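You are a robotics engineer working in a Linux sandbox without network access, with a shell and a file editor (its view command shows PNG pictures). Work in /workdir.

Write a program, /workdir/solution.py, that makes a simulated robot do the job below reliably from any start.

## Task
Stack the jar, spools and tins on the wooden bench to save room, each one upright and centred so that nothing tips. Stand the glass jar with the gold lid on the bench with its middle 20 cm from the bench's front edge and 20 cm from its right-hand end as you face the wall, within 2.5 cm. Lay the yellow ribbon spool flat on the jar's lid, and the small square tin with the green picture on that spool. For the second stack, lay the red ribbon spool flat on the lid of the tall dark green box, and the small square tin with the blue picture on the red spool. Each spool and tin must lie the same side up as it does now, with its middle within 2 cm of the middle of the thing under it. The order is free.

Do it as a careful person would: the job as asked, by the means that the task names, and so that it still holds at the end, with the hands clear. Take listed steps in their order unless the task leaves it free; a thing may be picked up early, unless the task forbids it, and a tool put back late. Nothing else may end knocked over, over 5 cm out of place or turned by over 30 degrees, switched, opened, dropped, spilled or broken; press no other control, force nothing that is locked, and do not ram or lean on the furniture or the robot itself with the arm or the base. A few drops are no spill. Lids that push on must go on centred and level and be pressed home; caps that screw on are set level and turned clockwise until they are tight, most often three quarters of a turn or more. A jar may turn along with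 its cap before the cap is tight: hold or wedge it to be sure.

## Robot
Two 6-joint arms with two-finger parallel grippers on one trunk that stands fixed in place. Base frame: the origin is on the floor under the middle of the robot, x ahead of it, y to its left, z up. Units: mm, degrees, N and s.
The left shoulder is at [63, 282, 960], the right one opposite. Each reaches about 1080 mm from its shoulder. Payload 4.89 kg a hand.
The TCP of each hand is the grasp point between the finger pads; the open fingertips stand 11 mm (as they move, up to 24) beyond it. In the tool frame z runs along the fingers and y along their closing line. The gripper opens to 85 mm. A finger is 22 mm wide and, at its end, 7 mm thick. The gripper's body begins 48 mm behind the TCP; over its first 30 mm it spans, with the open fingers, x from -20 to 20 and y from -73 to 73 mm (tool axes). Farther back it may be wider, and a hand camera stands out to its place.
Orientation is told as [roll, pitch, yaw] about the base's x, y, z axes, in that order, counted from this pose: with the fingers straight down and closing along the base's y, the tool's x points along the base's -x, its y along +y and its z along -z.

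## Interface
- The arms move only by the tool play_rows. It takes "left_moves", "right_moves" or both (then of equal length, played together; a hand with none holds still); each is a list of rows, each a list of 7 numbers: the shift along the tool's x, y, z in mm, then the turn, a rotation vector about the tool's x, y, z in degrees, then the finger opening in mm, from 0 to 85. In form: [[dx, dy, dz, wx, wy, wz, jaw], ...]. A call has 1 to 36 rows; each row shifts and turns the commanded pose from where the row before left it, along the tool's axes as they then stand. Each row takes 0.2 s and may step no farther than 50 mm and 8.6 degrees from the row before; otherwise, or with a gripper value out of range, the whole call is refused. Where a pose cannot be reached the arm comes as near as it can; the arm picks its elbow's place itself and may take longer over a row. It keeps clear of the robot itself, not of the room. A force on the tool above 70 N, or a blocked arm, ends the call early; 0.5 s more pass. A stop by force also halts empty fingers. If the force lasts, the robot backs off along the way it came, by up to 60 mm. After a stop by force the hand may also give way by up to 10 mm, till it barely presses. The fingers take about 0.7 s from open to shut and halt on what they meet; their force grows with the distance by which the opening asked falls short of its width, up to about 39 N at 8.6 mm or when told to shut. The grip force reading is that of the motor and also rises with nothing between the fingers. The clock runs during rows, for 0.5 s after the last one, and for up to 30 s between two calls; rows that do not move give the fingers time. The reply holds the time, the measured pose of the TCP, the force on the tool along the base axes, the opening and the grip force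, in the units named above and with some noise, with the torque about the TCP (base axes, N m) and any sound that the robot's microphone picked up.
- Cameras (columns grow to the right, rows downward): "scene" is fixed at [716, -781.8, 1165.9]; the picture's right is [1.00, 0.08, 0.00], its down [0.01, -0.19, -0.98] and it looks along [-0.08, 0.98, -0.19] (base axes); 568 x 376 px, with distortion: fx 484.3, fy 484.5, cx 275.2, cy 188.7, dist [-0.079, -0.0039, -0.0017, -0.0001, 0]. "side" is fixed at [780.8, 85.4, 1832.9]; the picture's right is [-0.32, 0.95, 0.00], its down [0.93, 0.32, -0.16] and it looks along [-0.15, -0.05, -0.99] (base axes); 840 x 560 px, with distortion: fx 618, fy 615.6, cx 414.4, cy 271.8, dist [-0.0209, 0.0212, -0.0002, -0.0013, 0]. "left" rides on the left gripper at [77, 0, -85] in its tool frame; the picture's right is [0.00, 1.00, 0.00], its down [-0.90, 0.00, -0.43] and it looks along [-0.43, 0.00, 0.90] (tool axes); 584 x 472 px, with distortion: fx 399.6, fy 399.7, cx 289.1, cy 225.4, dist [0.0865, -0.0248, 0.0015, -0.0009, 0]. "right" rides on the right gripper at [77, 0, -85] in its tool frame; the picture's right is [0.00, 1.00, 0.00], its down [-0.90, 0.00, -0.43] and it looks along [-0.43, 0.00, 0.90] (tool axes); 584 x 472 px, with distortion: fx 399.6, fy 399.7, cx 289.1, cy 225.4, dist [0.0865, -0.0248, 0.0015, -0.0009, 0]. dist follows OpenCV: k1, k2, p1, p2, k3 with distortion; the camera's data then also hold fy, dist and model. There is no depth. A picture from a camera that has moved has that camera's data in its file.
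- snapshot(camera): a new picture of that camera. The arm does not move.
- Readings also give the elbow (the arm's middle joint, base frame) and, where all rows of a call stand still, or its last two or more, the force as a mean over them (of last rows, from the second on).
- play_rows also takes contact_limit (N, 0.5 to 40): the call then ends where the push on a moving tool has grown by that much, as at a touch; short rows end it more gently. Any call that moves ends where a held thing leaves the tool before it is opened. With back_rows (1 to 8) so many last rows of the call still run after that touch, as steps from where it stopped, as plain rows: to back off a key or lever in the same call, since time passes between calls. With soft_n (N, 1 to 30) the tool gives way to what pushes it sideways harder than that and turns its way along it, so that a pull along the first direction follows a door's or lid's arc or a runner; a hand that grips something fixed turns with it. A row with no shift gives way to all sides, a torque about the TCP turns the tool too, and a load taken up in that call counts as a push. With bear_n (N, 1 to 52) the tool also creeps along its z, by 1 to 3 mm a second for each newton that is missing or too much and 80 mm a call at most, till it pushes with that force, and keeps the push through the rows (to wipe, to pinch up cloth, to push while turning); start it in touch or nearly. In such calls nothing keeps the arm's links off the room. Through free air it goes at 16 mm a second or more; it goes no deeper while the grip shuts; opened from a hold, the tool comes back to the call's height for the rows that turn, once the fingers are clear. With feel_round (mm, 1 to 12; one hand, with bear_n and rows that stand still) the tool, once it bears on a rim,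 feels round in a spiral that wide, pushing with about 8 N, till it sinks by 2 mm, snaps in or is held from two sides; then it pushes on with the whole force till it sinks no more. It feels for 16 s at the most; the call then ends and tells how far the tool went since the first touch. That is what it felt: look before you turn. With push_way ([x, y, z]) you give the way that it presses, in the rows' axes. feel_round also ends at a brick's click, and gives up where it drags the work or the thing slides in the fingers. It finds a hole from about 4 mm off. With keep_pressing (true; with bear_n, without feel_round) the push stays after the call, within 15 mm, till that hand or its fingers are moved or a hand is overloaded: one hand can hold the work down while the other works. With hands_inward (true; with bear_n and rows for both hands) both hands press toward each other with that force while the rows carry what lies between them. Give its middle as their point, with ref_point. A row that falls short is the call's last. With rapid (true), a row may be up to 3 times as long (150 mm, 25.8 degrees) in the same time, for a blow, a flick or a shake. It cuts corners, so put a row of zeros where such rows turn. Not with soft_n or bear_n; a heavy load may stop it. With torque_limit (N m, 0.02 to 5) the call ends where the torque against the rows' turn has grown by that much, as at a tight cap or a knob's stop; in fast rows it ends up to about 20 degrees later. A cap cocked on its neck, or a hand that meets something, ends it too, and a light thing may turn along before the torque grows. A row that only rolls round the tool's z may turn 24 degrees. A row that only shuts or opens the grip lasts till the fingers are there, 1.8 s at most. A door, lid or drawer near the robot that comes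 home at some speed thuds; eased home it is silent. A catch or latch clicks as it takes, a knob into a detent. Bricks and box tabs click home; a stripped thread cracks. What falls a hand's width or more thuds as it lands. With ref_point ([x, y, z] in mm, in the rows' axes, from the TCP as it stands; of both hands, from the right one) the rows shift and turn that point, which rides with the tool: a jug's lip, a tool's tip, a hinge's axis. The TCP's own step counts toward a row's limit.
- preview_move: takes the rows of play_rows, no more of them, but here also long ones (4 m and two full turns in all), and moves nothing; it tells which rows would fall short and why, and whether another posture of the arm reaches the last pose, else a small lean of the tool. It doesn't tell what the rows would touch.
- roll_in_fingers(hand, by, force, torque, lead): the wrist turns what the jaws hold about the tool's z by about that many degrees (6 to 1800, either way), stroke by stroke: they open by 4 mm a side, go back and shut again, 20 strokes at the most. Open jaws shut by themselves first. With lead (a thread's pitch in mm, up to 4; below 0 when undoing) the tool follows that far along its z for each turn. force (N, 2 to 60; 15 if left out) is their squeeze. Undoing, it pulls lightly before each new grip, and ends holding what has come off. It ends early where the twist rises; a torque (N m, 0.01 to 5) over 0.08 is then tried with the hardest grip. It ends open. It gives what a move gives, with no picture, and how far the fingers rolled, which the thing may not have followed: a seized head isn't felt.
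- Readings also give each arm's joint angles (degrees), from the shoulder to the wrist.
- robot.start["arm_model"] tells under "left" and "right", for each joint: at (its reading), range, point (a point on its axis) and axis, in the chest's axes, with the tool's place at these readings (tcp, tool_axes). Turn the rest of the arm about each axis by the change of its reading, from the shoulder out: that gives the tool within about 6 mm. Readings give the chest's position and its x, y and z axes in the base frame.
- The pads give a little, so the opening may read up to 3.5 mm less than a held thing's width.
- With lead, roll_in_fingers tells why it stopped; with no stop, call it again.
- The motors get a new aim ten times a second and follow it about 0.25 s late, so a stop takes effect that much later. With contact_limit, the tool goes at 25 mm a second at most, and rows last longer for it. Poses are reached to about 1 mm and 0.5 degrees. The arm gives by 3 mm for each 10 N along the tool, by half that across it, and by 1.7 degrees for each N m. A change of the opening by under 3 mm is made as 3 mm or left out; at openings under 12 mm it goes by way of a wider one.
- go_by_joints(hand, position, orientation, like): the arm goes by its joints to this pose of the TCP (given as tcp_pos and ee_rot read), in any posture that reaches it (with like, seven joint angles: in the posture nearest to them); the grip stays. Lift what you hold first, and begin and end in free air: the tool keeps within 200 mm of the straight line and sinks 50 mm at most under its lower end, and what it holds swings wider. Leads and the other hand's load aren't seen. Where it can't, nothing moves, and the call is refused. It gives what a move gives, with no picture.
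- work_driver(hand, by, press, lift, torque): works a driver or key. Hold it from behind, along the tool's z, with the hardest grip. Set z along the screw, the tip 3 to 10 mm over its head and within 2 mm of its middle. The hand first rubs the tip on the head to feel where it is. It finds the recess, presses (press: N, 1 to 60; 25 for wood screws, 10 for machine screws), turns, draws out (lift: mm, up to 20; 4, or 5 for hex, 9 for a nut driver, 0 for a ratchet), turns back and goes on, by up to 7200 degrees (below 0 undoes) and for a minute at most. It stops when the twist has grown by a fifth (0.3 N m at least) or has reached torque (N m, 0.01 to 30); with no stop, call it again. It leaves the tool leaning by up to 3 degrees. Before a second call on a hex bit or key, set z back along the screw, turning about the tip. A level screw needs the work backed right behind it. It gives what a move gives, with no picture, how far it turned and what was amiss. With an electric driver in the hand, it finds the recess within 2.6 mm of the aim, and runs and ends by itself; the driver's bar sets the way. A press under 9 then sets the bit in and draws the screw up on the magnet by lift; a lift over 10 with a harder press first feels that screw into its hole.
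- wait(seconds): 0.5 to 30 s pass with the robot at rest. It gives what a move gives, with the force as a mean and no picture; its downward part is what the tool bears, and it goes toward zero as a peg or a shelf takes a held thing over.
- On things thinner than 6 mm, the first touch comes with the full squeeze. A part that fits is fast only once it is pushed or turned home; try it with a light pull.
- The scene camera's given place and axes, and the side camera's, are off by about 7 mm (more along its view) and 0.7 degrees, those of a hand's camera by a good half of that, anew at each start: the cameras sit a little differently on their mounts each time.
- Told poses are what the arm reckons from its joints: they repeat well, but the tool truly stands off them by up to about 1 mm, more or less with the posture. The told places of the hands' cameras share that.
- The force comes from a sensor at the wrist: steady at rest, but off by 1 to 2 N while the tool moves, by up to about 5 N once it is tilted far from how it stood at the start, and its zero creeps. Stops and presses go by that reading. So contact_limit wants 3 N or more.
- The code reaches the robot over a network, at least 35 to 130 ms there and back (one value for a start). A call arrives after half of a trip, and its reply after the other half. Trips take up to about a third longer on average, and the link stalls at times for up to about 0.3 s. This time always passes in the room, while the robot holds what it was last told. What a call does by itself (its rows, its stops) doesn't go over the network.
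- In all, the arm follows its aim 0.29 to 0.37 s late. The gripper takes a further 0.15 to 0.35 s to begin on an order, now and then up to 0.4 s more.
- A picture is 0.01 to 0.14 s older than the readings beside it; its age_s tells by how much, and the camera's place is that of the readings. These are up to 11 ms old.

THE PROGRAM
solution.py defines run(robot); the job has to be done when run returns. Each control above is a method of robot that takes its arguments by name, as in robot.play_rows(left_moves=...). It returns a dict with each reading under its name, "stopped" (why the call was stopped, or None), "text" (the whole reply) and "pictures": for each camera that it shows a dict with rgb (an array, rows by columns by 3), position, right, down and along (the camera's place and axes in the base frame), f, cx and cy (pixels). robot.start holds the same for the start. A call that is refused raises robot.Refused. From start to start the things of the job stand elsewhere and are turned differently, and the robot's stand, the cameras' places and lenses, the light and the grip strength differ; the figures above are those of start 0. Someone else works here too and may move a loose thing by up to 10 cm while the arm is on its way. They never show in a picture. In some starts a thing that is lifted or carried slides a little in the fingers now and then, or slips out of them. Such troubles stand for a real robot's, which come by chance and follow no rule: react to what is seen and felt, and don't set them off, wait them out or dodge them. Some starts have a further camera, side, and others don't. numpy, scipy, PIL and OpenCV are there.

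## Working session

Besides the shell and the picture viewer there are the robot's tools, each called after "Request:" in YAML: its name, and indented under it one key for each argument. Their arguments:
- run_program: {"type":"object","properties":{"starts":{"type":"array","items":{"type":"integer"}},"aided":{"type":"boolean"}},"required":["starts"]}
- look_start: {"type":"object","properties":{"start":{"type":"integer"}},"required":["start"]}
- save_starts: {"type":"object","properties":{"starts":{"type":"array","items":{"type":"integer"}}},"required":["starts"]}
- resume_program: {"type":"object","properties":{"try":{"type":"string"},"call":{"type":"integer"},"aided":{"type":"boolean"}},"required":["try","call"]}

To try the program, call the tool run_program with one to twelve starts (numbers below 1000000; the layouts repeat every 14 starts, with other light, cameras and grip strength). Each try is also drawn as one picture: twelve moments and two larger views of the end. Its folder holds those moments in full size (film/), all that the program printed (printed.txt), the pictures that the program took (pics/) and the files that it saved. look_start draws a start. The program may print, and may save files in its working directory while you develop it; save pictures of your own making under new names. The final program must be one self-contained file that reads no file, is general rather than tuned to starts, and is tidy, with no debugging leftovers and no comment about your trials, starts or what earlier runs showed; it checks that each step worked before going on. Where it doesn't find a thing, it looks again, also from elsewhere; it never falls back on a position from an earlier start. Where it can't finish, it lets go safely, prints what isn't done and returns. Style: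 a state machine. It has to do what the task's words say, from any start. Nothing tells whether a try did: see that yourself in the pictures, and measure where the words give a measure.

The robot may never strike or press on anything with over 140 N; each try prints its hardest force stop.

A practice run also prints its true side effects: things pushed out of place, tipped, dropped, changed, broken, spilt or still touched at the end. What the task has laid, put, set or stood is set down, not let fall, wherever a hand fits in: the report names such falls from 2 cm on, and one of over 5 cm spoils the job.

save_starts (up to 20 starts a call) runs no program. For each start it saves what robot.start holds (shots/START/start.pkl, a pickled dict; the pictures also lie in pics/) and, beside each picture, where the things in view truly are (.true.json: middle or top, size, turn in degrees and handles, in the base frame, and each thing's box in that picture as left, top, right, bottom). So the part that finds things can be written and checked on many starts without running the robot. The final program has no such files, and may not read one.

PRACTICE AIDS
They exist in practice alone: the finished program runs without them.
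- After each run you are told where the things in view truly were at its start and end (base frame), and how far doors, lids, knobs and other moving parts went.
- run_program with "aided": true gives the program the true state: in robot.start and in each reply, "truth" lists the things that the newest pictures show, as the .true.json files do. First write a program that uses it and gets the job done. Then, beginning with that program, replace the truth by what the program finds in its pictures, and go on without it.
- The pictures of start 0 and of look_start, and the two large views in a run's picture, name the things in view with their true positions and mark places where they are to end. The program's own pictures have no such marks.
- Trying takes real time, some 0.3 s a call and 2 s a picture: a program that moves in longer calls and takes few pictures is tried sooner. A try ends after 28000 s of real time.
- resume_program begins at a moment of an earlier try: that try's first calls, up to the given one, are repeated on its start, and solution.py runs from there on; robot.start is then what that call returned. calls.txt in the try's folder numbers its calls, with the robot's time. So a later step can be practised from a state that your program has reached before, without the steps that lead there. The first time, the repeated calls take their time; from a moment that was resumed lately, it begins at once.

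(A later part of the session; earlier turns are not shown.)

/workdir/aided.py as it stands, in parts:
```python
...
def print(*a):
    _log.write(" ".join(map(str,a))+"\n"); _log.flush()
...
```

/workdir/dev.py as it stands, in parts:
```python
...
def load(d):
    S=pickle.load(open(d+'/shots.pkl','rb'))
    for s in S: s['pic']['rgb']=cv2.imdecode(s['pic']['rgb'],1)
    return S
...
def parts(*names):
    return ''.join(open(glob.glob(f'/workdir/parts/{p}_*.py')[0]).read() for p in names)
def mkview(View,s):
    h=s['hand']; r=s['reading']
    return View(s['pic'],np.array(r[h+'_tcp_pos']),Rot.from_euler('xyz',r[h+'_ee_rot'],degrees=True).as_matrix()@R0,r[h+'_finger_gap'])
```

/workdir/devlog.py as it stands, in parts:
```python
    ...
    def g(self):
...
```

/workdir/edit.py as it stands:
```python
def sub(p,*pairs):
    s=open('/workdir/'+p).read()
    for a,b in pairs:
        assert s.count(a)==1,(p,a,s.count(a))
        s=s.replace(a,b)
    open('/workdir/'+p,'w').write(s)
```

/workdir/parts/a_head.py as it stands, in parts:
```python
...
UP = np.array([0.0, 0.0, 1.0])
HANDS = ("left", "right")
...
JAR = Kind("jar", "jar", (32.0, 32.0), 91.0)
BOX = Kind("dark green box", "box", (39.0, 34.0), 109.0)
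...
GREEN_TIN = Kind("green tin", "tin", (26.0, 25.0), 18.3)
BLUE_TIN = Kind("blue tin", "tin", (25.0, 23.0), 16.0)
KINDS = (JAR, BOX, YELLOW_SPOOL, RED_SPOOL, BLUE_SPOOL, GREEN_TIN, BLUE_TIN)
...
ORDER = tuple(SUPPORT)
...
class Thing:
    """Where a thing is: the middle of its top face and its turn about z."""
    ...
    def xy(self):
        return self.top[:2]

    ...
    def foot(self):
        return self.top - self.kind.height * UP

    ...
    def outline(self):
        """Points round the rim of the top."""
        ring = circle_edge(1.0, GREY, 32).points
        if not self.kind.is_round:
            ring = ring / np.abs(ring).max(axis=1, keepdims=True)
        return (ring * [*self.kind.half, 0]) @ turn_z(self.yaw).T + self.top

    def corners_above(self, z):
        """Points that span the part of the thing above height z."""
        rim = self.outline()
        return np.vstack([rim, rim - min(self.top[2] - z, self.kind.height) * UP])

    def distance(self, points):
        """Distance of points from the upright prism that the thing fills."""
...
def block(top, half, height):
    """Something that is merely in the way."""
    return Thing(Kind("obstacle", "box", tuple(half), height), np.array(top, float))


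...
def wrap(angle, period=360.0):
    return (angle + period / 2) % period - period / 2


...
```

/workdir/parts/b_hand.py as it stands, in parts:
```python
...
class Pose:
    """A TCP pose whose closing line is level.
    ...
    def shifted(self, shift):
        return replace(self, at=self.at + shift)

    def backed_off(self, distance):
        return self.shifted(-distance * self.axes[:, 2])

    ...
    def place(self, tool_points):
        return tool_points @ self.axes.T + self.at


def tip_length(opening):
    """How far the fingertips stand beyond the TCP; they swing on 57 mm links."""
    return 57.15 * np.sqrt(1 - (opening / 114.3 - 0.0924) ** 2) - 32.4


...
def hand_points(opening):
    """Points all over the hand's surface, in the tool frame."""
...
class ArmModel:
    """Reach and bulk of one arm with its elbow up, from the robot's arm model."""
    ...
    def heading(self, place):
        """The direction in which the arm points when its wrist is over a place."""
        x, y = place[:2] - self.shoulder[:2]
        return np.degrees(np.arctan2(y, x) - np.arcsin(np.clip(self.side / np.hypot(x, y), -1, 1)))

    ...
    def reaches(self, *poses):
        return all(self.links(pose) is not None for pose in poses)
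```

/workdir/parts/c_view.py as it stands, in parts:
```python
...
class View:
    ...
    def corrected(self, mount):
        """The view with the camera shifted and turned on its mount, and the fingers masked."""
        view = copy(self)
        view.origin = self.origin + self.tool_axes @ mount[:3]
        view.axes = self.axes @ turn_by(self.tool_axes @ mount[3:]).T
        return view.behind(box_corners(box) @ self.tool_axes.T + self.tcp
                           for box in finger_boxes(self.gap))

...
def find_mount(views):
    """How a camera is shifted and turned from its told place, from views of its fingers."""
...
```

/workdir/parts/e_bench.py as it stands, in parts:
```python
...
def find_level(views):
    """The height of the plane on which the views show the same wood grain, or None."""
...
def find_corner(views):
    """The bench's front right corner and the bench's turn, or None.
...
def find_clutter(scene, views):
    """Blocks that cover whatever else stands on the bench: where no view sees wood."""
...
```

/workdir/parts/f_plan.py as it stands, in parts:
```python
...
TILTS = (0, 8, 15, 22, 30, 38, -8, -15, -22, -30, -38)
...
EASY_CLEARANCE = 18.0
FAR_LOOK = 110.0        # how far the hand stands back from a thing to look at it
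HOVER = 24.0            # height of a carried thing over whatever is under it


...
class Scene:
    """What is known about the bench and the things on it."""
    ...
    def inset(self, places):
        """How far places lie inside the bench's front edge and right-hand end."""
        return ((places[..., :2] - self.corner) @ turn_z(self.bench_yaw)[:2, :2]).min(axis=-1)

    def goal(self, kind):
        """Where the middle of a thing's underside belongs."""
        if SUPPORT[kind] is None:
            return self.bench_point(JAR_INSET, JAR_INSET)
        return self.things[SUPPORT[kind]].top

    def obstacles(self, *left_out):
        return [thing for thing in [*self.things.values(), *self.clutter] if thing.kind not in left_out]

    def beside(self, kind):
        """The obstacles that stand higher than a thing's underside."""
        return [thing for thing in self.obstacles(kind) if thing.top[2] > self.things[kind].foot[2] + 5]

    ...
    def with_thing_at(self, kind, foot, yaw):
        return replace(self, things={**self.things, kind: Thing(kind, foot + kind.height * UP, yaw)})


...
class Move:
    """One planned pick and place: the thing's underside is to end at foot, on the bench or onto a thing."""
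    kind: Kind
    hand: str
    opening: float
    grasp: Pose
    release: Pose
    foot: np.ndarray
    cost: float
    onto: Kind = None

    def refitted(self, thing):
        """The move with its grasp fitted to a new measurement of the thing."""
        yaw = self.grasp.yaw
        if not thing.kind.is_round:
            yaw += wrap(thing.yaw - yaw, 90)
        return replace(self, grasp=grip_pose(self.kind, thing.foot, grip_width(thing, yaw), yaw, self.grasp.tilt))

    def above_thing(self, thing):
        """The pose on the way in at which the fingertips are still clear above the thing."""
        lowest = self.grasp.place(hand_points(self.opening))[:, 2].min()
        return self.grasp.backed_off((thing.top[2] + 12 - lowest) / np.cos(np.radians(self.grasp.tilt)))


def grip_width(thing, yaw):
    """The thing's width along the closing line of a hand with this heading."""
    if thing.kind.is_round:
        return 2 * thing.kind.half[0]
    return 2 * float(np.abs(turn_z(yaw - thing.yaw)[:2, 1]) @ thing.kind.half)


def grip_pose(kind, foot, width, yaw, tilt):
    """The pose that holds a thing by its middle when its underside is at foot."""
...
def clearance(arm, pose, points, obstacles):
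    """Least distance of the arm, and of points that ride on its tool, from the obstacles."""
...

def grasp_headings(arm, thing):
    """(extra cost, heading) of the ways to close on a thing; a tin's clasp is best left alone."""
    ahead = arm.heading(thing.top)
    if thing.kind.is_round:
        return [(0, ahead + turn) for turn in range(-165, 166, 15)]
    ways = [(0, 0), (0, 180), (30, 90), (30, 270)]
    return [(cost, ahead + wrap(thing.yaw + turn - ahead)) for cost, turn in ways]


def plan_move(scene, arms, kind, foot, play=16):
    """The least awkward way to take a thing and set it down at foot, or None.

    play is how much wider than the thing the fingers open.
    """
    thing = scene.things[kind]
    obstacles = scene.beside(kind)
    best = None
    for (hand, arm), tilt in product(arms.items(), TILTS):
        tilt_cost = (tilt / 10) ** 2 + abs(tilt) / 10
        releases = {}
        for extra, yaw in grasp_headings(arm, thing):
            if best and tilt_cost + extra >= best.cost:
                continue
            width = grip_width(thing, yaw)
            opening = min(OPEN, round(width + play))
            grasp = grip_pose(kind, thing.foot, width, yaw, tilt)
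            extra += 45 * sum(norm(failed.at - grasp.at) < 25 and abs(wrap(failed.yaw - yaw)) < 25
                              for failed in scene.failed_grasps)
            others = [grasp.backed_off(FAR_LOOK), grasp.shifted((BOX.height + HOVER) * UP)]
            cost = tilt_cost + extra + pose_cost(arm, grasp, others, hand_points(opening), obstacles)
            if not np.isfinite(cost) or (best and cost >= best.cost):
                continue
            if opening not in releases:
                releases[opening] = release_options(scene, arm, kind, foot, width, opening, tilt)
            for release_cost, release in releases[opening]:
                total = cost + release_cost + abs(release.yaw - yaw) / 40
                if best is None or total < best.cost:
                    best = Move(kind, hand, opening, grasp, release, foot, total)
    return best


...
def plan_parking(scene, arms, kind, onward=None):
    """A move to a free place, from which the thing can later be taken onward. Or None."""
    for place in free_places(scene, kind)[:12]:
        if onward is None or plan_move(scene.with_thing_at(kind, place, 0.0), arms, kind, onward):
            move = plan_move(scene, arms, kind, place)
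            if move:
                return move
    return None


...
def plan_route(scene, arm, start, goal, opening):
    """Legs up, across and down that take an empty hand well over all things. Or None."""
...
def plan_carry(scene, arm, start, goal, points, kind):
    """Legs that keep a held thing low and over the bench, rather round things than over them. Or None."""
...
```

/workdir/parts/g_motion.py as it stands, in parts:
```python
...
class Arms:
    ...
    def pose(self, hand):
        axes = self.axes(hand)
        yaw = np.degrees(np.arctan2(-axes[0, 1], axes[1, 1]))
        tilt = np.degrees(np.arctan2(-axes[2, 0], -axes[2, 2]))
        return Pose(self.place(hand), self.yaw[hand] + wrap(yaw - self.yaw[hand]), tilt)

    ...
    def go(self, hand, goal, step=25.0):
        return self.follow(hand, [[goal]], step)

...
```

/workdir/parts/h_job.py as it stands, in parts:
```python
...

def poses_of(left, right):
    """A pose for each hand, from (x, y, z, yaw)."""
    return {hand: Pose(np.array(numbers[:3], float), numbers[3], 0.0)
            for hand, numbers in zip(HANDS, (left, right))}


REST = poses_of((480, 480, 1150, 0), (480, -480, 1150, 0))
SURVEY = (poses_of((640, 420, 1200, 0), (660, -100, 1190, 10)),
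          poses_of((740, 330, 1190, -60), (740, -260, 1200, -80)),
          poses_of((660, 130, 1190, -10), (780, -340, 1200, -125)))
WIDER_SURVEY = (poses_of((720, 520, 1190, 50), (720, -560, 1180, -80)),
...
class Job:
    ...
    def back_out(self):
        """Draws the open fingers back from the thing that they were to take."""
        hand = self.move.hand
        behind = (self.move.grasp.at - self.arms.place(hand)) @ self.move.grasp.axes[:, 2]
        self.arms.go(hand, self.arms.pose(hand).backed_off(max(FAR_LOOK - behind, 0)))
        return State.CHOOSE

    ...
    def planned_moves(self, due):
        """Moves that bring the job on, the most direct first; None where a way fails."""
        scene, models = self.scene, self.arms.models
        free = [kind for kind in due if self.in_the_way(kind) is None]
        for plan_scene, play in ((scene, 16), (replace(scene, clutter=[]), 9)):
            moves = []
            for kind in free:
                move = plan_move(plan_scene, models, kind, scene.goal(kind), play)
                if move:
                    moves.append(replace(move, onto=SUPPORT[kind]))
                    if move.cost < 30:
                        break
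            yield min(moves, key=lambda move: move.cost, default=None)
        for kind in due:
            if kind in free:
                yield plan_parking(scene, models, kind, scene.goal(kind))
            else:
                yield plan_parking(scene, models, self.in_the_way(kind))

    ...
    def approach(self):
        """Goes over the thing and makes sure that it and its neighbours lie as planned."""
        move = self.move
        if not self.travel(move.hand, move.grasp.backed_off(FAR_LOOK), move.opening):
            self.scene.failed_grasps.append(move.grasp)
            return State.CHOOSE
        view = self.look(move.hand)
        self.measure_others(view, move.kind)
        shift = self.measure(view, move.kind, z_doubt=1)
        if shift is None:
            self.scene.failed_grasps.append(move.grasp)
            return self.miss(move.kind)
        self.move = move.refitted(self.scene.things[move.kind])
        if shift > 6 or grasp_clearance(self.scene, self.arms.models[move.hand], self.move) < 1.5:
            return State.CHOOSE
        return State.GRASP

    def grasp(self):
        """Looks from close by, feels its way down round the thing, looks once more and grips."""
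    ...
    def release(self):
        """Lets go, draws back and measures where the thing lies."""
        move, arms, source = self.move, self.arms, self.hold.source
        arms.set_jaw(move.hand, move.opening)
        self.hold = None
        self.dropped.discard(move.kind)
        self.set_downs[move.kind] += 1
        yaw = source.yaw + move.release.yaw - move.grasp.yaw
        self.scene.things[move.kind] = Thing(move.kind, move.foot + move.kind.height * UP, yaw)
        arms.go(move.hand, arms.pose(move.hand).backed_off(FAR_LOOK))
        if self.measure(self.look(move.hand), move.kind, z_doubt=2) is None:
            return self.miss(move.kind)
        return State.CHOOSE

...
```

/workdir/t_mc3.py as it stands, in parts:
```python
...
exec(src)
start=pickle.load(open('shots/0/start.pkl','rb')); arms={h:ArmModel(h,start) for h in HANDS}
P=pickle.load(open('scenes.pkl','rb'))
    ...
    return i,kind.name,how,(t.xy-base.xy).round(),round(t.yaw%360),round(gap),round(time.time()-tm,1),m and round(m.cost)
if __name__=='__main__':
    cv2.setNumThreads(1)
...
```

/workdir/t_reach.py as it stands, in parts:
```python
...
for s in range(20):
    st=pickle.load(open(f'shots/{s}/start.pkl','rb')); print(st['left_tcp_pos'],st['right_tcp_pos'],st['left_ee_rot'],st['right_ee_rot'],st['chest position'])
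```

View /workdir/runs/010_start124/film.png

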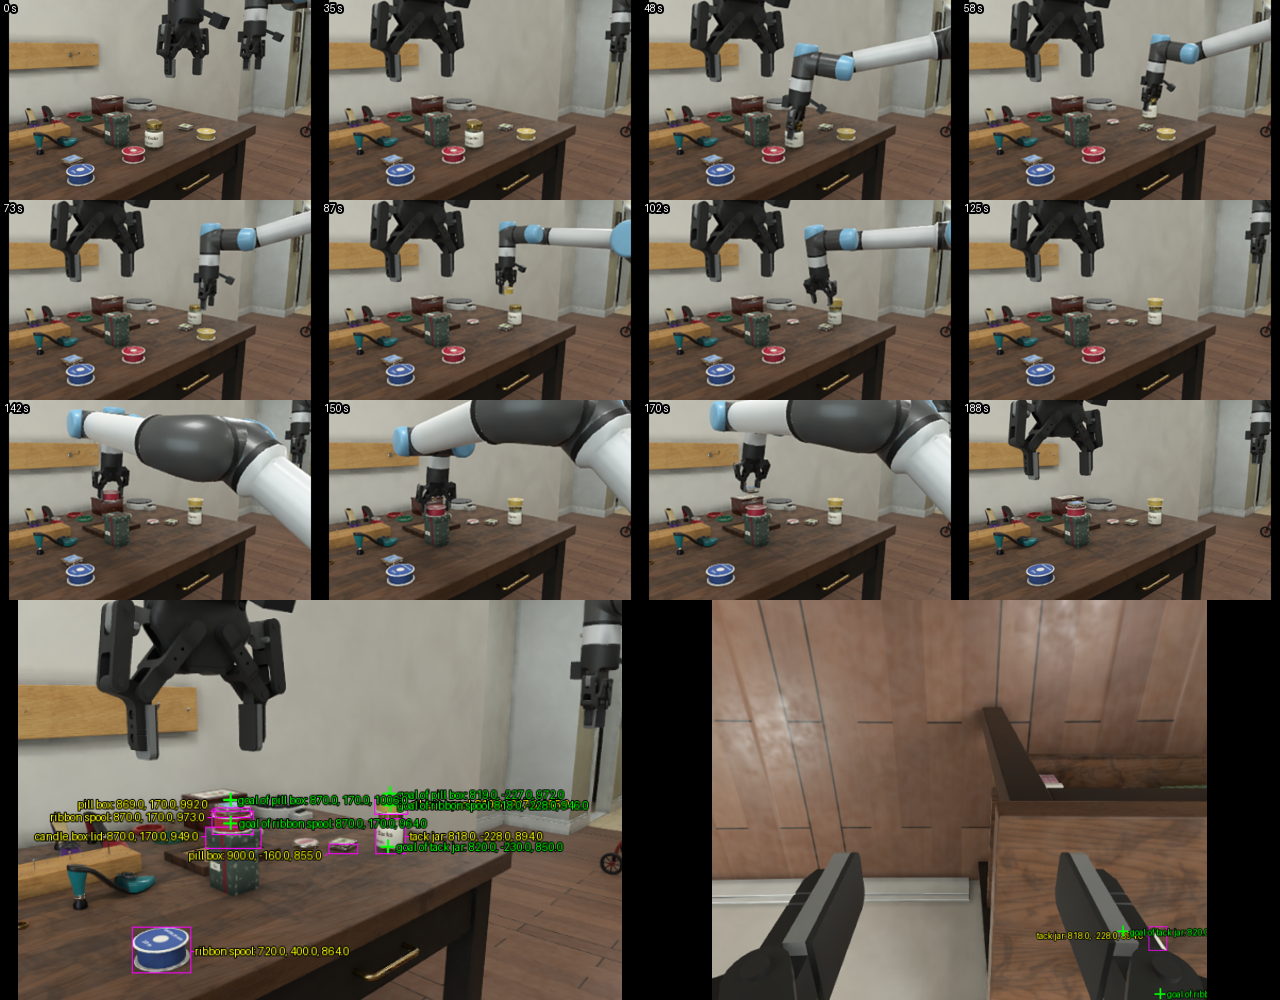

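```bash
cd /workdir; cat dev.py; cat t_survey.py; cat parts/e_bench.py | sed -n 85,130p
```

```text
import numpy as np, cv2, pickle
from scipy.spatial.transform import Rotation as Rot
R0=np.diag([-1.,1,-1])
def proj(p,X):
    R=np.array([p['right'],p['down'],p['along']],float)
    c=(np.asarray(X,float).reshape(-1,3)-p['position'])@R.T
    K=np.array([[p['f'],0,p['cx']],[0,p['fy'],p['cy']],[0,0,1]])
    return cv2.projectPoints(c,np.zeros(3),np.zeros(3),K,np.array(p['dist'],float))[0].reshape(-1,2)
def bgr(p): return cv2.cvtColor(np.ascontiguousarray(p['rgb']),cv2.COLOR_RGB2BGR)
def orient(yaw,tilt):
    return Rot.from_euler('z',yaw,degrees=True).as_matrix()@Rot.from_euler('y',-tilt,degrees=True).as_matrix()@R0
import glob
def load(d):
    S=pickle.load(open(d+'/shots.pkl','rb'))
    for s in S: s['pic']['rgb']=cv2.imdecode(s['pic']['rgb'],1)
    return S
AIDED=sorted(glob.glob('runs/004*')+glob.glob('runs/005*'),key=lambda d:int(d.split('start')[1]))
H={'jar':91,'dark green box':109,'yellow spool':28,'red spool':28,'blue spool':28,'green tin':18,'blue tin':16}
def true_top(s,n):
    t=s['truth'][n]; return np.array([*t['centre'][:2],(850 if 'box' in n else t['foot_top_z'][0])+H[n]]),t['yaw']
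def crop(p,top,yaw,half,px):
    a,b=np.meshgrid(np.linspace(-half,half,px),np.linspace(-half,half,px))
    R=Rot.from_euler('z',yaw,degrees=True).as_matrix()
    P=np.c_[b.ravel(),a.ravel(),0*a.ravel()]@R.T+top
    uv=proj(p,P).reshape(px,px,2).astype(np.float32)
    return cv2.remap(bgr(p),uv[...,0],uv[...,1],cv2.INTER_LINEAR)
def parts(*names):
    return ''.join(open(glob.glob(f'/workdir/parts/{p}_*.py')[0]).read() for p in names)
def mkview(View,s):
    h=s['hand']; r=s['reading']
    return View(s['pic'],np.array(r[h+'_tcp_pos']),Rot.from_euler('xyz',r[h+'_ee_rot'],degrees=True).as_matrix()@R0,r[h+'_finger_gap'])
from dev import *
import sys,time
exec(parts(*'abcdef').replace("return mount if matched > 0.5 else None","print(round(matched,2),end=' '); return mount"))
for d in sorted(glob.glob(sys.argv[1])):
    S=[s for s in load(d) if s['tag'].startswith('survey')][:6]
    raw={h:[mkview(View,s) for s in S if s['hand']==h] for h in HANDS}
    print(d,end=' '); t=time.time()
    m={h:find_mount(raw[h]) for h in HANDS}
    V={h:[v.corrected(m[h]) for v in raw[h]] for h in HANDS}
    zs=[find_level(V[h]) for h in HANDS]; t1=time.time()
    c=find_corner(V['right'][1:]); t2=time.time()
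    print(np.round(zs,1),c and (c[0].round(1),c[1]),end=' ')
    for k in KINDS:
        f=[sight(v,k,np.mean(zs)+k.height) for v in V['left']+V['right']]
        print(k.name[:6],sum(x is not None for x in f),end=', ')
    print(round(t1-t,1),round(t2-t1,1),round(time.time()-t2,1))
        return strength.max(), offsets[strength.argmax()]

    options = []
    for trial in yaw + np.arange(-4, 4.1, 0.25):
        turn = turn_z(trial)
        lines = [strongest_line(np.stack([x, y, 0 * x], axis=-1) @ turn.T + [*corner, level])
                 for x, y in ((across, along), (along, across))]
        strength, shift = zip(*lines)
        options.append((sum(strength), corner + turn[:2, :2] @ shift, trial))
    return max(options, key=lambda option: option[0])[1:]


def unlike_wood(view, xs, ys, z, wood):
    """Where a level plane is seen in a colour other than the wood's, and where it is seen at all."""
    colours, visible = view.from_above(xs, ys, z)
    ratio = np.log((colours + 8) / (wood + 8))
    return (np.ptp(ratio, axis=2) > 0.3) | (np.abs(ratio.mean(axis=2)) > 0.55), visible


def find_clutter(scene, views):
    """Blocks that cover whatever else stands on the bench: where no view sees wood."""
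    cell, tile, layer = 5.0, 8, 15.0
    views = [view.behind(thing.corners_above(scene.level) for thing in scene.things.values()) for view in views]
    xs, ys = ground_grid(views, cell)
    on_bench = scene.inset(np.stack(np.meshgrid(xs, ys, indexing="ij"), axis=-1)) > 10
    views = [view for view in views if (view.from_above(xs, ys, scene.level)[1] & on_bench).sum() > 1000]
    floors = [view.from_above(xs, ys, scene.level) for view in views]
    woods = [np.median(colours[visible & on_bench], axis=0) for colours, visible in floors]
    filled, heights = on_bench, np.zeros(on_bench.shape)
    for height in np.arange(layer / 2, 6 * layer, layer):
        odd, visible = map(np.array, zip(*(unlike_wood(view, xs, ys, scene.level + height, wood)
                                           for view, wood in zip(views, woods))))
        filled = ndimage.binary_opening(filled & (odd | ~visible).all(axis=0) & (visible.sum(axis=0) >= 2))
        heights += layer * filled
    blocks = []
    for i, j in product(range(0, len(xs), tile), range(0, len(ys), tile)):
        part = heights[i:i + tile, j:j + tile]
        if part.any():
            places = np.argwhere(part) * cell + [xs[i], ys[j]]
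            half = np.ptp(places, axis=0) / 2 + cell
            middle = places.min(axis=0) + half - cell
            blocks.append(block([*middle, scene.level + part.max()], half, part.max()))
    return blocks
```

```bash
cd /workdir; cat show.py; python3 show.py 010_start124:17 010_start124:15 2>&1 | tail -3
```

```text
# usage: show.py run:idx ...   -> view/a.png
from dev import *
import sys
ims=[]; C={}
for a in sys.argv[1:]:
    r,i=a.split(':'); d=glob.glob(f'runs/*{r}')[-1] if not r.startswith('runs') else r
    if d not in C: C[d]=load(d)
    s=C[d][int(i)]; im=bgr(s['pic']); cv2.putText(im,a+' '+s['tag'],(5,15),0,0.5,(0,255,255),1); ims.append(im)
n=3 if len(ims)>4 else 2
while len(ims)%n: ims.append(ims[0]*0)
cv2.imwrite('view/a.png',np.vstack([np.hstack(ims[i:i+n]) for i in range(0,len(ims),n)]))
```

```bash
cd /workdir; cat > t_case.py <<'EOF'
# rebuild a run's scene: usage in other scripts: from t_case import *; sc,arms=rebuild('runs/010_start124')
from dev import *
import sys,time
exec(parts(*'abcdef'))
start=pickle.load(open('shots/0/start.pkl','rb')); arms={h:ArmModel(h,start) for h in HANDS}
def rebuild(d,idx=-1):
    A=load(d); S=[s for s in A if s['tag'].startswith('survey')]
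    raw={h:[mkview(View,s) for s in S if s['hand']==h] for h in HANDS}
    m={h:find_mount(raw[h]) for h in HANDS}
    V={h:[v.corrected(m[h]) for v in raw[h]] for h in HANDS}
    sc=Scene(); sc.level=find_level(V['left']+V['right']); sc.corner,sc.bench_yaw=find_corner(V['right'][1:])
    K={k.name:k for k in KINDS}
    sc.things={K[n]:Thing(K[n],*t) for n,t in A[len(S)]['things'].items()}
    sc.clutter=find_clutter(sc,V['left']+V['right'])
    sc.things={K[n]:Thing(K[n],*t) for n,t in A[idx]['things'].items()}
    return sc
def draw(sc,name='view/b.png',extra=()):
    im=np.full((1000,600,3),255,np.uint8)
    f=lambda p:np.round(np.c_[p[:,0]-550,500-p[:,1]]).astype(np.int32)
    for t in sc.obstacles():
        cv2.polylines(im,[f(t.outline())],True,(0,0,255) if t.kind in KINDS else (160,160,160),1)
        cv2.putText(im,f'{t.top[2]-sc.level:.0f}',tuple(map(int,f(t.top[None])[0]-[6,-3])),0,0.3,(0,0,0),1)
    for p in extra:
        for q in f(p): cv2.circle(im,tuple(map(int,q)),1,(255,0,0),-1)
    cv2.imwrite(name,im)
if __name__=='__main__':
    sc=rebuild('runs/010_start124'); pickle.dump((sc.level,sc.corner,{k.name:(t.top,t.yaw) for k,t in sc.things.items()},[(b.top,b.kind.half,b.kind.height) for b in sc.clutter]),open('case124.pkl','wb'))
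    draw(sc)
    kind=GREEN_TIN; thing=sc.things[kind]
    for hand,arm in arms.items():
        for extra,yaw in grasp_headings(arm,thing):
            row=[]
            for tilt in TILTS:
                w=grip_width(thing,yaw); g=grip_pose(kind,thing.foot,w,yaw,tilt)
                ok=arm.reaches(g); ok2=arm.reaches(g.backed_off(FAR_LOOK), g.shifted((BOX.height + HOVER) * UP))
                ob=[o for o in sc.beside(kind) if o.kind in KINDS]
                row.append(f"{tilt}:{'-' if not ok else round(clearance(arm,g,hand_points(round(w+9)),ob))}{'' if ok2 or not ok else '!'}")
            print(hand,round(yaw),*row)
EOF
python3 t_case.py
```

```text
left -79 0:- 8:- 15:- 22:- 30:- 38:- -8:- -15:- -22:- -30:- -38:-
left 101 0:- 8:- 15:- 22:- 30:- 38:- -8:- -15:- -22:- -30:- -38:-
left 11 0:- 8:- 15:- 22:- 30:- 38:- -8:- -15:- -22:- -30:- -38:-
left -169 0:- 8:- 15:- 22:- 30:- 38:- -8:- -15:- -22:- -30:- -38:-
right -79 0:6! 8:15! 15:18! 22:18! 30:18! 38:- -8:-5! -15:-12! -22:-15! -30:-15! -38:-15!
right 101 0:6! 8:-5! 15:-12! 22:-15! 30:-15! 38:-15! -8:15! -15:18! -22:18! -30:18! -38:-
right 11 0:0! 8:0 15:0 22:-5 30:-18 38:-26 -8:- -15:- -22:- -30:- -38:-
right -169 0:- 8:- 15:- 22:- 30:- 38:- -8:- -15:- -22:- -30:- -38:-
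```

View /workdir/view/a.png

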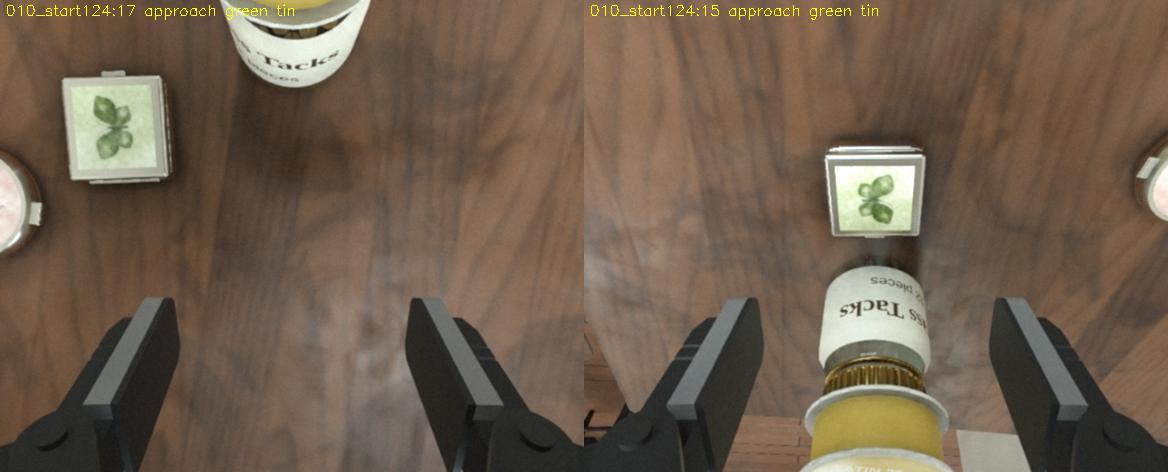

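```bash
cd /workdir; cat t_mc2.py; grep -h "shift [2-9][0-9]\.\|shift 1[0-9][0-9]" runs/007*/log.txt runs/009*/log.txt runs/010*/log.txt | cut -c1-120; cat edit.py
```

```text
from dev import *
import sys,time
from multiprocessing import Pool
exec(parts(*'abcdef'))
start=pickle.load(open('shots/0/start.pkl','rb')); arms={h:ArmModel(h,start) for h in HANDS}
P=pickle.load(open('scenes.pkl','rb'))
def scene(i):
    c,T,B=P[i]; return Scene(850.,c.copy(),0.,{k:Thing(k,T[k.name][0].copy(),T[k.name][1]) for k in KINDS},[block(*b) for b in B])
def one(seed):
    rng=np.random.default_rng(seed); i=seed%14; sc=scene(i); kind=ORDER[(seed//14)%5]
    for k in ORDER[:ORDER.index(kind)]: sc=sc.with_thing_at(k,sc.goal(k),0.)
    t0=sc.things[kind]
    for _ in range(100):
        a=rng.uniform(0,6.28); t=Thing(kind,t0.top+rng.uniform(50,100)*np.array([np.cos(a),np.sin(a),0]),t0.yaw+rng.uniform(-30,30))
        pts=t.outline(); pts[:,2]=851
        gap=min(o.distance(pts).min() for o in sc.obstacles(kind) if o.foot[2]<855)
        if gap>GAP and sc.inset(pts).min()>5: break
    sc.things[kind]=t; tm=time.time()
    m=plan_move(sc,arms,kind,sc.goal(kind)); how='direct'
    if not m: m=plan_move(replace(sc,clutter=[]),arms,kind,sc.goal(kind),9); how='tight'
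    if not m: m=plan_parking(sc,arms,kind,sc.goal(kind)); how='park'
    if not m: how='NONE'
    return i,kind.name,how,t.top[:2].round(),round(t.yaw%360),round(gap),round(time.time()-tm,1),m and round(m.cost)
GAP=float(sys.argv[1])
if __name__=='__main__':
    cv2.setNumThreads(1)
    with Pool(2) as p: R=p.map(one,range(int(sys.argv[2])))
    print(sorted(Counter((r[1],r[2]) for r in R).items()))
    for r in R:
        if r[2]!='direct': print(r)
    see blue tin [893.5, 370.1, 863.8] y175 q0.91 s0.69 shift 69.4
    see jar [816.1, -299.7, 939.7] y-0 q0.94 s0.92 shift 20.1
    see green tin [785.5, -72.3, 869.2] y11 q0.68 s0.97 shift 67.6
    see green tin [901.1, -281.0, 869.6] y172 q0.90 s0.95 shift 75.9
    see green tin [898.8, -159.5, 869.1] y281 q0.64 s0.91 shift 95.3
    see blue tin [764.7, 306.9, 865.5] y163 q0.89 s0.81 shift 75.2
def sub(p,*pairs):
    s=open('/workdir/'+p).read()
    for a,b in pairs:
        assert s.count(a)==1,(p,a,s.count(a))
        s=s.replace(a,b)
    open('/workdir/'+p,'w').write(s)
```

```bash
cd /workdir; cp -r parts parts_v010; python3 - <<'EOF'
from edit import sub
sub('parts/f_plan.py',
("FAR_LOOK = 110.0        # how far the hand stands back from a thing to look at it\n",
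 "FAR_LOOK = 110.0        # how far the hand stands back from a thing to look at it\nNEAR_LOOK = 50.0        # the same where room or reach is short\n"),
("""    cost: float
    onto: Kind = None

""","""    cost: float
    stand_back: float
    onto: Kind = None

    @property
    def look(self):
        return self.grasp.backed_off(self.stand_back)

"""),
("""def grasp_headings(arm, thing):
    \"\"\"(extra cost, heading) of the ways to close on a thing; a tin's clasp is best left alone.\"\"\"
""","""def grasp_headings(arm, thing, cramped):
    \"\"\"(extra cost, heading) of the ways to close on a thing; a tin's clasp and corners are best left alone.\"\"\"
"""),
("""    ways = [(0, 0), (0, 180), (30, 90), (30, 270)]
""","""    ways = [(0, 0), (0, 180), (30, 90), (30, 270)]
    if cramped:
        ways += [(70, turn) for turn in range(0, 360, 15) if turn % 90]
"""),
("""def plan_move(scene, arms, kind, foot, play=16):
    \"\"\"The least awkward way to take a thing and set it down at foot, or None.

    play is how much wider than the thing the fingers open.
    \"\"\"
    thing = scene.things[kind]
""","""def has_ways(scene, arm, move):
    \"\"\"Whether the empty hand can get to the thing, and the full one to its place.\"\"\"
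    thing = scene.things[move.kind]
    held = (thing.corners_above(thing.foot[2]) - move.grasp.at) @ move.grasp.axes
    points = np.vstack([hand_points(round(grip_width(thing, move.grasp.yaw))), held])
    return bool(plan_route(scene, arm, REST[move.hand], move.look, move.opening)
                and plan_carry(scene, arm, move.grasp, move.release.shifted(HOVER * UP), points, move.kind))


def plan_move(scene, arms, kind, foot, cramped=False):
    \"\"\"The least awkward way to take a thing and set it down at foot, or None.

    A cramped move opens the fingers less, stays lower and may take a tin askew.
    \"\"\"
    play, stand_back, lift = (9, NEAR_LOOK, HOVER) if cramped else (16, FAR_LOOK, BOX.height + HOVER)
    thing = scene.things[kind]
"""),
("grasp_headings(arm, thing):\n            if best","grasp_headings(arm, thing, cramped):\n            if best"),
("others = [grasp.backed_off(FAR_LOOK), grasp.shifted((BOX.height + HOVER) * UP)]","others = [grasp.backed_off(stand_back), grasp.shifted(lift * UP)]"),
("""            for release_cost, release in releases[opening]:
                total = cost + release_cost + abs(release.yaw - yaw) / 40
                if best is None or total < best.cost:
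                    best = Move(kind, hand, opening, grasp, release, foot, total)
""","""            moves = [Move(kind, hand, opening, grasp, release, foot,
                          cost + release_cost + abs(release.yaw - yaw) / 40, stand_back)
                     for release_cost, release in releases[opening]]
            move = min(moves, key=lambda move: move.cost, default=None)
            if move and (best is None or move.cost < best.cost) and (not cramped or has_ways(scene, arm, move)):
                best = move
"""),
("""            move = plan_move(scene, arms, kind, place)
""","""            move = plan_move(scene, arms, kind, place) or plan_move(scene, arms, kind, place, cramped=True)
"""),
)
sub('parts/h_job.py',
("""def poses_of(left, right):
    \"\"\"A pose for each hand, from (x, y, z, yaw).\"\"\"
    return {hand: Pose(np.array(numbers[:3], float), numbers[3], 0.0)
            for hand, numbers in zip(HANDS, (left, right))}


REST = poses_of((480, 480, 1150, 0), (480, -480, 1150, 0))
""",""),
("""        for plan_scene, play in ((scene, 16), (replace(scene, clutter=[]), 9)):
""","""        for plan_scene, cramped in ((scene, False), (scene, True), (replace(scene, clutter=[]), True)):
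"""),
("scene.goal(kind), play)","scene.goal(kind), cramped)"),
("self.arms.pose(hand).backed_off(max(FAR_LOOK - behind, 0))","self.arms.pose(hand).backed_off(max(self.move.stand_back - behind, 0))"),
("move.grasp.backed_off(FAR_LOOK), move.opening","move.look, move.opening"),
("arms.go(move.hand, arms.pose(move.hand).backed_off(FAR_LOOK))","arms.go(move.hand, arms.pose(move.hand).backed_off(move.stand_back))"),
)
sub('parts/b_hand.py',
("""def tip_length(opening):""","""def poses_of(left, right):
    \"\"\"A pose for each hand, from (x, y, z, yaw).\"\"\"
    return {hand: Pose(np.array(numbers[:3], float), numbers[3], 0.0)
            for hand, numbers in zip(HANDS, (left, right))}


REST = poses_of((480, 480, 1150, 0), (480, -480, 1150, 0))


def tip_length(opening):"""))
EOF
cat > t_mc4.py <<'EOF'
# usage: t_mc4.py mover|land N [kinds]
from dev import *
import sys,time
from multiprocessing import Pool
exec(parts(*'abcdef'))
start=pickle.load(open('shots/0/start.pkl','rb')); arms={h:ArmModel(h,start) for h in HANDS}
P=pickle.load(open('scenes.pkl','rb'))
KS=[ORDER[int(c)] for c in sys.argv[3]]
def scene(i):
    c,T,B=P[i]; return Scene(850.,c.copy(),0.,{k:Thing(k,T[k.name][0].copy(),T[k.name][1]) for k in KINDS},[block(*b) for b in B])
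def make(seed):
    rng=np.random.default_rng(seed); i=seed%14; sc=scene(i); kind=KS[(seed//14)%len(KS)]
    for k in ORDER[:ORDER.index(kind)]: sc=sc.with_thing_at(k,sc.goal(k),0.)
    t0=sc.things[kind]; base=sc.things[JAR if kind in ORDER[:3] else BOX]; a0=np.arctan2(*(t0.xy-base.xy)[::-1])
    for _ in range(1000):
        if sys.argv[1]=='mover':
            a=rng.uniform(0,6.28); t=Thing(kind,t0.top+rng.uniform(60,100)*np.array([np.cos(a),np.sin(a),0]),t0.yaw+rng.uniform(-10,10))
        else:
            a=a0+rng.normal()*0.5; t=Thing(kind,np.array([*(base.xy+rng.uniform(50,100)*np.array([np.cos(a),np.sin(a)])),t0.top[2]]),rng.uniform(0,360))
        pts=t.outline(); pts[:,2]=851
        gap=min(o.distance(pts).min() for o in sc.obstacles(kind) if o.foot[2]<855)
        if sys.argv[1]=='mover' and gap>5 and sc.inset(pts).min()>5: break
        if sys.argv[1]=='land' and 0<gap and base.distance(pts).min()<25: break
    sc.things[kind]=t
    return i,sc,kind,t,gap,base
def one(seed):
    i,sc,kind,t,gap,base=make(seed); tm=time.time()
    m=plan_move(sc,arms,kind,sc.goal(kind)); how='direct'
    if not m: m=plan_move(sc,arms,kind,sc.goal(kind),True); how='cramped'
    if not m: m=plan_move(replace(sc,clutter=[]),arms,kind,sc.goal(kind),True); how='noclutter'
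    if not m: m=plan_parking(sc,arms,kind,sc.goal(kind)); how='park'
    if not m: how='NONE'
    askew=round(abs(wrap(m.grasp.yaw-t.yaw,90))) if m and not kind.is_round else 0
    return seed,i,kind.name,how+('-askew' if askew else ''),t.xy.round(),(t.xy-base.xy).round(),round(t.yaw%360),round(gap),round(time.time()-tm,1),m and round(m.cost),askew
if __name__=='__main__':
    cv2.setNumThreads(1)
    with Pool(2) as p: R=p.map(one,range(int(sys.argv[2])),chunksize=4)
    print(sorted(Counter((r[2],r[3]) for r in R).items()))
    for r in [r for r in R if r[3] not in('direct','cramped')][:25]: print(*r)
EOF
export OMP_NUM_THREADS=1 OPENBLAS_NUM_THREADS=1; time python3 t_mc4.py mover 560 24
```

```text
[(('blue tin', 'NONE'), 1), (('blue tin', 'cramped-askew'), 1), (('blue tin', 'direct'), 272), (('blue tin', 'noclutter'), 4), (('blue tin', 'noclutter-askew'), 2), (('green tin', 'NONE'), 2), (('green tin', 'cramped'), 4), (('green tin', 'cramped-askew'), 5), (('green tin', 'direct'), 267), (('green tin', 'noclutter'), 1), (('green tin', 'noclutter-askew'), 1)]
53 11 blue tin noclutter [929. 146.] [59. 76.] 90 6 0.4 14 0
94 10 green tin noclutter-askew [947.  47.] [ 84. 330.] 196 7 0.4 146 45
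148 8 green tin cramped-askew [ 885. -215.] [68. 65.] 338 29 0.7 92 15
149 9 green tin noclutter [912. -16.] [ 96. 315.] 6 9 0.9 56 0
214 4 blue tin noclutter-askew [936. 133.] [62. 65.] 133 15 0.6 89 45
229 5 green tin cramped-askew [ 895. -241.] [81. 40.] 187 28 1.0 97 30
230 6 green tin cramped-askew [ 951. -147.] [83. 83.] 261 8 0.4 85 15
249 11 blue tin noclutter [914. 146.] [44. 76.] 87 17 0.4 15 0
257 5 green tin cramped-askew [ 915. -212.] [101.  69.] 194 6 0.9 76 30
326 4 blue tin NONE [946. 114.] [73. 45.] 138 9 3.6 None 0
333 11 blue tin cramped-askew [907. 171.] [ 36. 101.] 101 22 0.6 119 45
354 4 blue tin noclutter-askew [967. 123.] [94. 54.] 132 7 0.3 119 30
370 6 green tin NONE [ 937. -185.] [68. 45.] 262 14 3.6 None 0
389 11 blue tin noclutter [922. 144.] [51. 75.] 92 14 0.4 14 0
481 5 green tin NONE [ 882. -240.] [68. 41.] 193 18 10.5 None 0
482 6 green tin cramped-askew [ 929. -153.] [61. 78.] 276 30 0.5 108 30
501 11 blue tin noclutter [926. 137.] [56. 67.] 92 8 0.3 14 0
real	0m47.764s
user	1m33.374s
sys	0m0.283s
```

```bash
cd /workdir; cat build.py; cat > askew.py <<'EOF'


_gh = grasp_headings
_ANG = {}
def grasp_headings(arm, thing, cramped):
    if thing.kind.is_round: return _gh(arm, thing, cramped)
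    ahead = arm.heading(thing.top)
    return [(0, ahead + wrap(thing.yaw + _ANG[thing.kind] + t - ahead)) for t in (0, 180)]
_run0 = run
def run(robot):
    x = round(robot.start["left_tcp_pos"][0])
    n = {476: 0}.get(x, 1 + x % 2)
    _ANG.update({GREEN_TIN: (15, 30, 45)[n], BLUE_TIN: (45, 60, 105)[n]}); print(_ANG.values())
    _run0(robot)
EOF
python3 - <<'EOF'
from edit import sub
sub('parts/f_plan.py',
("""        yaw = self.grasp.yaw
        if not thing.kind.is_round:
            yaw += wrap(thing.yaw - yaw, 90)
""","""        yaw = self.grasp.yaw
        if not thing.kind.is_round:
            yaw += wrap(thing.yaw + self.askew - yaw, 90)
"""),
("""    stand_back: float
    onto: Kind = None
""","""    stand_back: float
    askew: float
    onto: Kind = None
"""),
("""abs(release.yaw - yaw) / 40, stand_back)""","""abs(release.yaw - yaw) / 40, stand_back, yaw - thing.yaw)"""),
)
import pickle
for i in range(8):
    s=pickle.load(open(f'shots/{i}/start.pkl','rb')); print(i,s['left_tcp_pos'])
EOF
```

```text
import sys,glob
s=''.join(open(p).read() for p in sorted(glob.glob('/workdir/parts/?_*.py')))
for extra in sys.argv[1:]: s+=open(f'/workdir/{extra}.py').read()
open('/workdir/solution.py','w').write(s); compile(s,'solution.py','exec'); print(len(s.split('\n')),'lines')
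0 [475.7, 296.1, 1200.3]
1 [542.0, 255.6, 1143.5]
2 [500.8, 252.6, 1210.0]
3 [606.4, 291.8, 1147.2]
4 [541.1, 146.1, 1169.8]
5 [521.0, 208.1, 1213.6]
6 [515.3, 221.5, 1136.6]
7 [573.2, 295.3, 1157.0]
```

```bash
cd /workdir; python3 build.py devlog askew
```

```text
1749 lines
```

Request:
run_program:
  starts: [0,1,2]
  aided: true

```text
start 0: the program ran to its end; ended at 426 s after 205 calls; force stops 0; side effects: none; picture: runs/011_start0/film.png
truly, at the start (base frame, mm): tack jar middle [743.0, 86.0, 894.0], turned 61.0 degrees; ribbon spool middle [852.0, 32.0, 864.0], turned -177.0 degrees; pill box middle [798.0, -55.0, 855.0], turned 1.0 degrees; ribbon spool middle [662.0, 183.0, 864.0], turned -6.0 degrees; candle box lid middle [870.0, 170.0, 949.0], turned 180.0 degrees; pill box middle [766.0, 210.0, 855.0], turned 171.0 degrees; ribbon spool middle [720.0, 400.0, 864.0], turned 180.0 degrees; lid middle [743.0, 86.0, 934.0], turned 61.0 degrees
truly, at the end (base frame, mm): tack jar middle [817.0, -228.0, 894.0], turned 38.0 degrees; wrapping bench top [1015.0, 370.0, 850.0], turned 180.0 degrees; ribbon spool middle [817.0, -227.0, 955.0], turned 166.0 degrees; pill box middle [796.0, -43.0, 855.0], turned 151.0 degrees; ribbon spool middle [870.0, 169.0, 973.0], turned -4.0 degrees; candle box lid middle [870.0, 170.0, 949.0], turned 180.0 degrees; pill box middle [870.0, 169.0, 992.0], turned 128.0 degrees; ribbon spool middle [720.0, 400.0, 864.0], turned 180.0 degrees
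truly, parts that move: green pill box lid turns from 0 (shut) to 115 (open) degrees: -0 at the start, -0 to -0 on the way, -0 at the end; blue pill box lid turns from 0 (shut) to 115 (open) degrees: -0 at the start, -0 to -0 on the way, -0 at the end; pink mirror compact lid turns from 0 (shut) to 115 (open) degrees: -0 at the start, -0 to -0 on the way, -0 at the end; tool drawer slides from 0 (shut) to 360 (open) mm: 0 at the start, 0 to 0 on the way, 0 at the end; hanger plate slides from 0 (shut) to 8 (open) mm: -0 at the start, -0 to -0 on the way, -0 at the end; black nail slides from 0 (shut) to 21 (open) mm: 0 at the start, 0 to 0 on the way, 0 at the end; brass nail slides from 0 (shut) to 15 (open) mm: 0 at the start, 0 to 0 on the way, 0 at the end
dict_values([15, 45])
Not done: the green tin is not in its place (too many tries failed).
t=426.2 grasp>choose(green ti) approach>choose(green ti) grasp>choose(green ti) approach>choose(green ti) grasp>choose(green ti) approach>choose(green ti) grasp>choose(green ti) approach>choose(green ti) grasp>choose(green ti) approach>choose(green ti) grasp>choose(green ti) approach>choose(green ti) grasp>choose(green ti) approach>choose(green ti) grasp>choose(green ti) approach>choose(green ti) grasp>choose(green ti) approach>choose(green ti) grasp>choose(green ti) approach>choose(green ti)

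start 1: the program ran to its end; ended at 470 s after 199 calls; force stops 0; side effects: none; picture: runs/011_start1/film.png
truly, at the start (base frame, mm): tack jar middle [750.0, 100.0, 894.0], turned 180.0 degrees; wrapping bench top [1015.0, 370.0, 850.0], turned 180.0 degrees; ribbon spool middle [763.0, -93.0, 864.0], turned -90.0 degrees; pill box middle [843.0, 32.0, 855.0], turned 141.0 degrees; ribbon spool middle [876.0, 401.0, 864.0], turned 11.0 degrees; candle box lid middle [870.0, 170.0, 949.0], turned 180.0 degrees; pill box middle [773.0, 308.0, 855.0], turned -26.0 degrees; lid middle [750.0, 100.0, 934.0], turned 180.0 degrees; ribbon spool middle [720.0, 400.0, 864.0], turned 180.0 degrees; blue pill box lid middle [773.0, 308.0, 863.0], turned to -0.0 degrees (shut 0.0, open 115.0); spare tack middle [747.0, 106.0, 861.0], turned -22.0 degrees; spare tack middle [743.0, 97.0, 861.0], turned 9.0 degrees; spare tack middle [737.0, 87.0, 861.0], turned -177.0 degrees; spare tack middle [763.0, 113.0, 861.0], turned -53.0 degrees; spare tack middle [757.0, 103.0, 861.0], turned 71.0 degrees; spare tack middle [753.0, 93.0, 861.0], turned 40.0 degrees
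truly, at the end (base frame, mm): tack jar middle [817.0, -227.0, 894.0], turned 156.0 degrees; wrapping bench top [1015.0, 370.0, 850.0], turned 180.0 degrees; ribbon spool middle [817.0, -227.0, 955.0], turned -100.0 degrees; pill box middle [917.0, 45.0, 855.0], turned 23.0 degrees; ribbon spool middle [871.0, 170.0, 973.0], turned -6.0 degrees; candle box lid middle [870.0, 170.0, 949.0], turned 180.0 degrees; pill box middle [871.0, 169.0, 992.0], turned -68.0 degrees; ribbon spool middle [720.0, 400.0, 864.0], turned 180.0 degrees
truly, parts that move: blue pill box lid turns from 0 (shut) to 115 (open) degrees: -0 at the start, -0 to -0 on the way, -0 at the end; green pill box lid turns from 0 (shut) to 115 (open) degrees: -0 at the start, -0 to -0 on the way, -0 at the end; pink mirror compact lid turns from 0 (shut) to 115 (open) degrees: -0 at the start, -0 to -0 on the way, -0 at the end; tool drawer slides from 0 (shut) to 360 (open) mm: 0 at the start, 0 to 0 on the way, 0 at the end; turntable switch turns from -10 (shut) to 10 (open) degrees: -10 at the start, -10 to -10 on the way, -10 at the end; steel frame pin slides from 0 (shut) to 8 (open) mm: 0 at the start, 0 to 0 on the way, 0 at the end; hanger plate slides from 0 (shut) to 8 (open) mm: -0 at the start, -0 to -0 on the way, -0 at the end; brass frame pin slides from 0 (shut) to 8 (open) mm: 0 at the start, 0 to 0 on the way, 0 at the end
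dict_values([30, 60])
Not done: the green tin is not in its place (too many tries failed).
t=470.1 grasp>choose(green ti) approach>choose(green ti) grasp>choose(green ti) approach>choose(green ti) grasp>choose(green ti) approach>choose(green ti) grasp>choose(green ti) approach>choose(green ti) approach>choose(green ti) grasp>choose(green ti) approach>choose(green ti) grasp>choose(green ti) approach>choose(green ti) grasp>choose(green ti) approach>choose(green ti) approach>choose(green ti) grasp>choose(green ti) approach>choose(green ti) grasp>choose(green ti) approach>choose(green ti)

start 2: the program ran to its end; ended at 335 s after 188 calls; force stops 0; side effects: none; picture: runs/011_start2/film.png
truly, at the start (base frame, mm): tack jar middle [750.0, 100.0, 894.0], turned 180.0 degrees; wrapping bench top [1015.0, 370.0, 850.0], turned 180.0 degrees; ribbon spool middle [735.0, -123.0, 864.0], turned 3.0 degrees; pill box middle [840.0, 84.0, 855.0], turned -117.0 degrees; ribbon spool middle [715.0, 495.0, 864.0], turned 72.0 degrees; candle box lid middle [870.0, 170.0, 949.0], turned 180.0 degrees; pill box middle [859.0, 289.0, 855.0], turned 69.0 degrees; lid middle [750.0, 100.0, 934.0], turned 180.0 degrees; ribbon spool middle [720.0, 400.0, 864.0], turned 180.0 degrees
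truly, at the end (base frame, mm): tack jar middle [816.0, -230.0, 894.0], turned 157.0 degrees; wrapping bench top [1015.0, 370.0, 850.0], turned 180.0 degrees; ribbon spool middle [816.0, -230.0, 955.0], turned -5.0 degrees; pill box middle [841.0, 99.0, 855.0], turned -97.0 degrees; ribbon spool middle [869.0, 170.0, 973.0], turned 35.0 degrees; candle box lid middle [870.0, 170.0, 949.0], turned 180.0 degrees; pill box middle [869.0, 173.0, 992.0], turned -147.0 degrees; ribbon spool middle [720.0, 400.0, 864.0], turned 180.0 degrees
truly, parts that move: blue pill box lid turns from 0 (shut) to 115 (open) degrees: -0 at the start, -0 to -0 on the way, -0 at the end; green pill box lid turns from 0 (shut) to 115 (open) degrees: -0 at the start, -0 to -0 on the way, -0 at the end; pink mirror compact lid turns from 0 (shut) to 115 (open) degrees: -0 at the start, -0 to -0 on the way, -0 at the end; tool drawer slides from 0 (shut) to 360 (open) mm: 0 at the start, 0 to 0 on the way, 0 at the end; turntable switch turns from -10 (shut) to 10 (open) degrees: -10 at the start, -10 to -10 on the way, -10 at the end; dowel peg slides from 0 (shut) to 16 (open) mm: 0 at the start, 0 to 0 on the way, 0 at the end; hanger plate slides from 0 (shut) to 8 (open) mm: -0 at the start, -0 to -0 on the way, -0 at the end; black nail slides from 0 (shut) to 21 (open) mm: 0 at the start, 0 to 0 on the way, 0 at the end
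dict_values([45, 105])
Not done: the green tin is not in its place (too many tries failed).
t=334.7 carry>check_g(jar) check_grip>release(jar) grasp>choose(blue tin) approach>choose(blue tin) grasp>choose(blue tin) approach>choose(blue tin) grasp>choose(blue tin) approach>choose(blue tin) grasp>choose(blue tin) approach>choose(blue tin) grasp>choose(blue tin) approach>choose(blue tin) approach>choose(green ti) grasp>choose(green ti) approach>choose(green ti) approach>choose(green ti) approach>choose(green ti) approach>choose(green ti) approach>choose(green ti) approach>choose(green ti) approach>choose(green ti) approach>choose(green ti) approach>choose(green ti) approach>choose(green ti) approach>choose(green ti) approach>choose(green ti) approach>choose(green ti) approach>choose(green ti) approach>choose(green ti) approach>choose(green ti) approach>choose(green ti) approach>choose(green ti)
```

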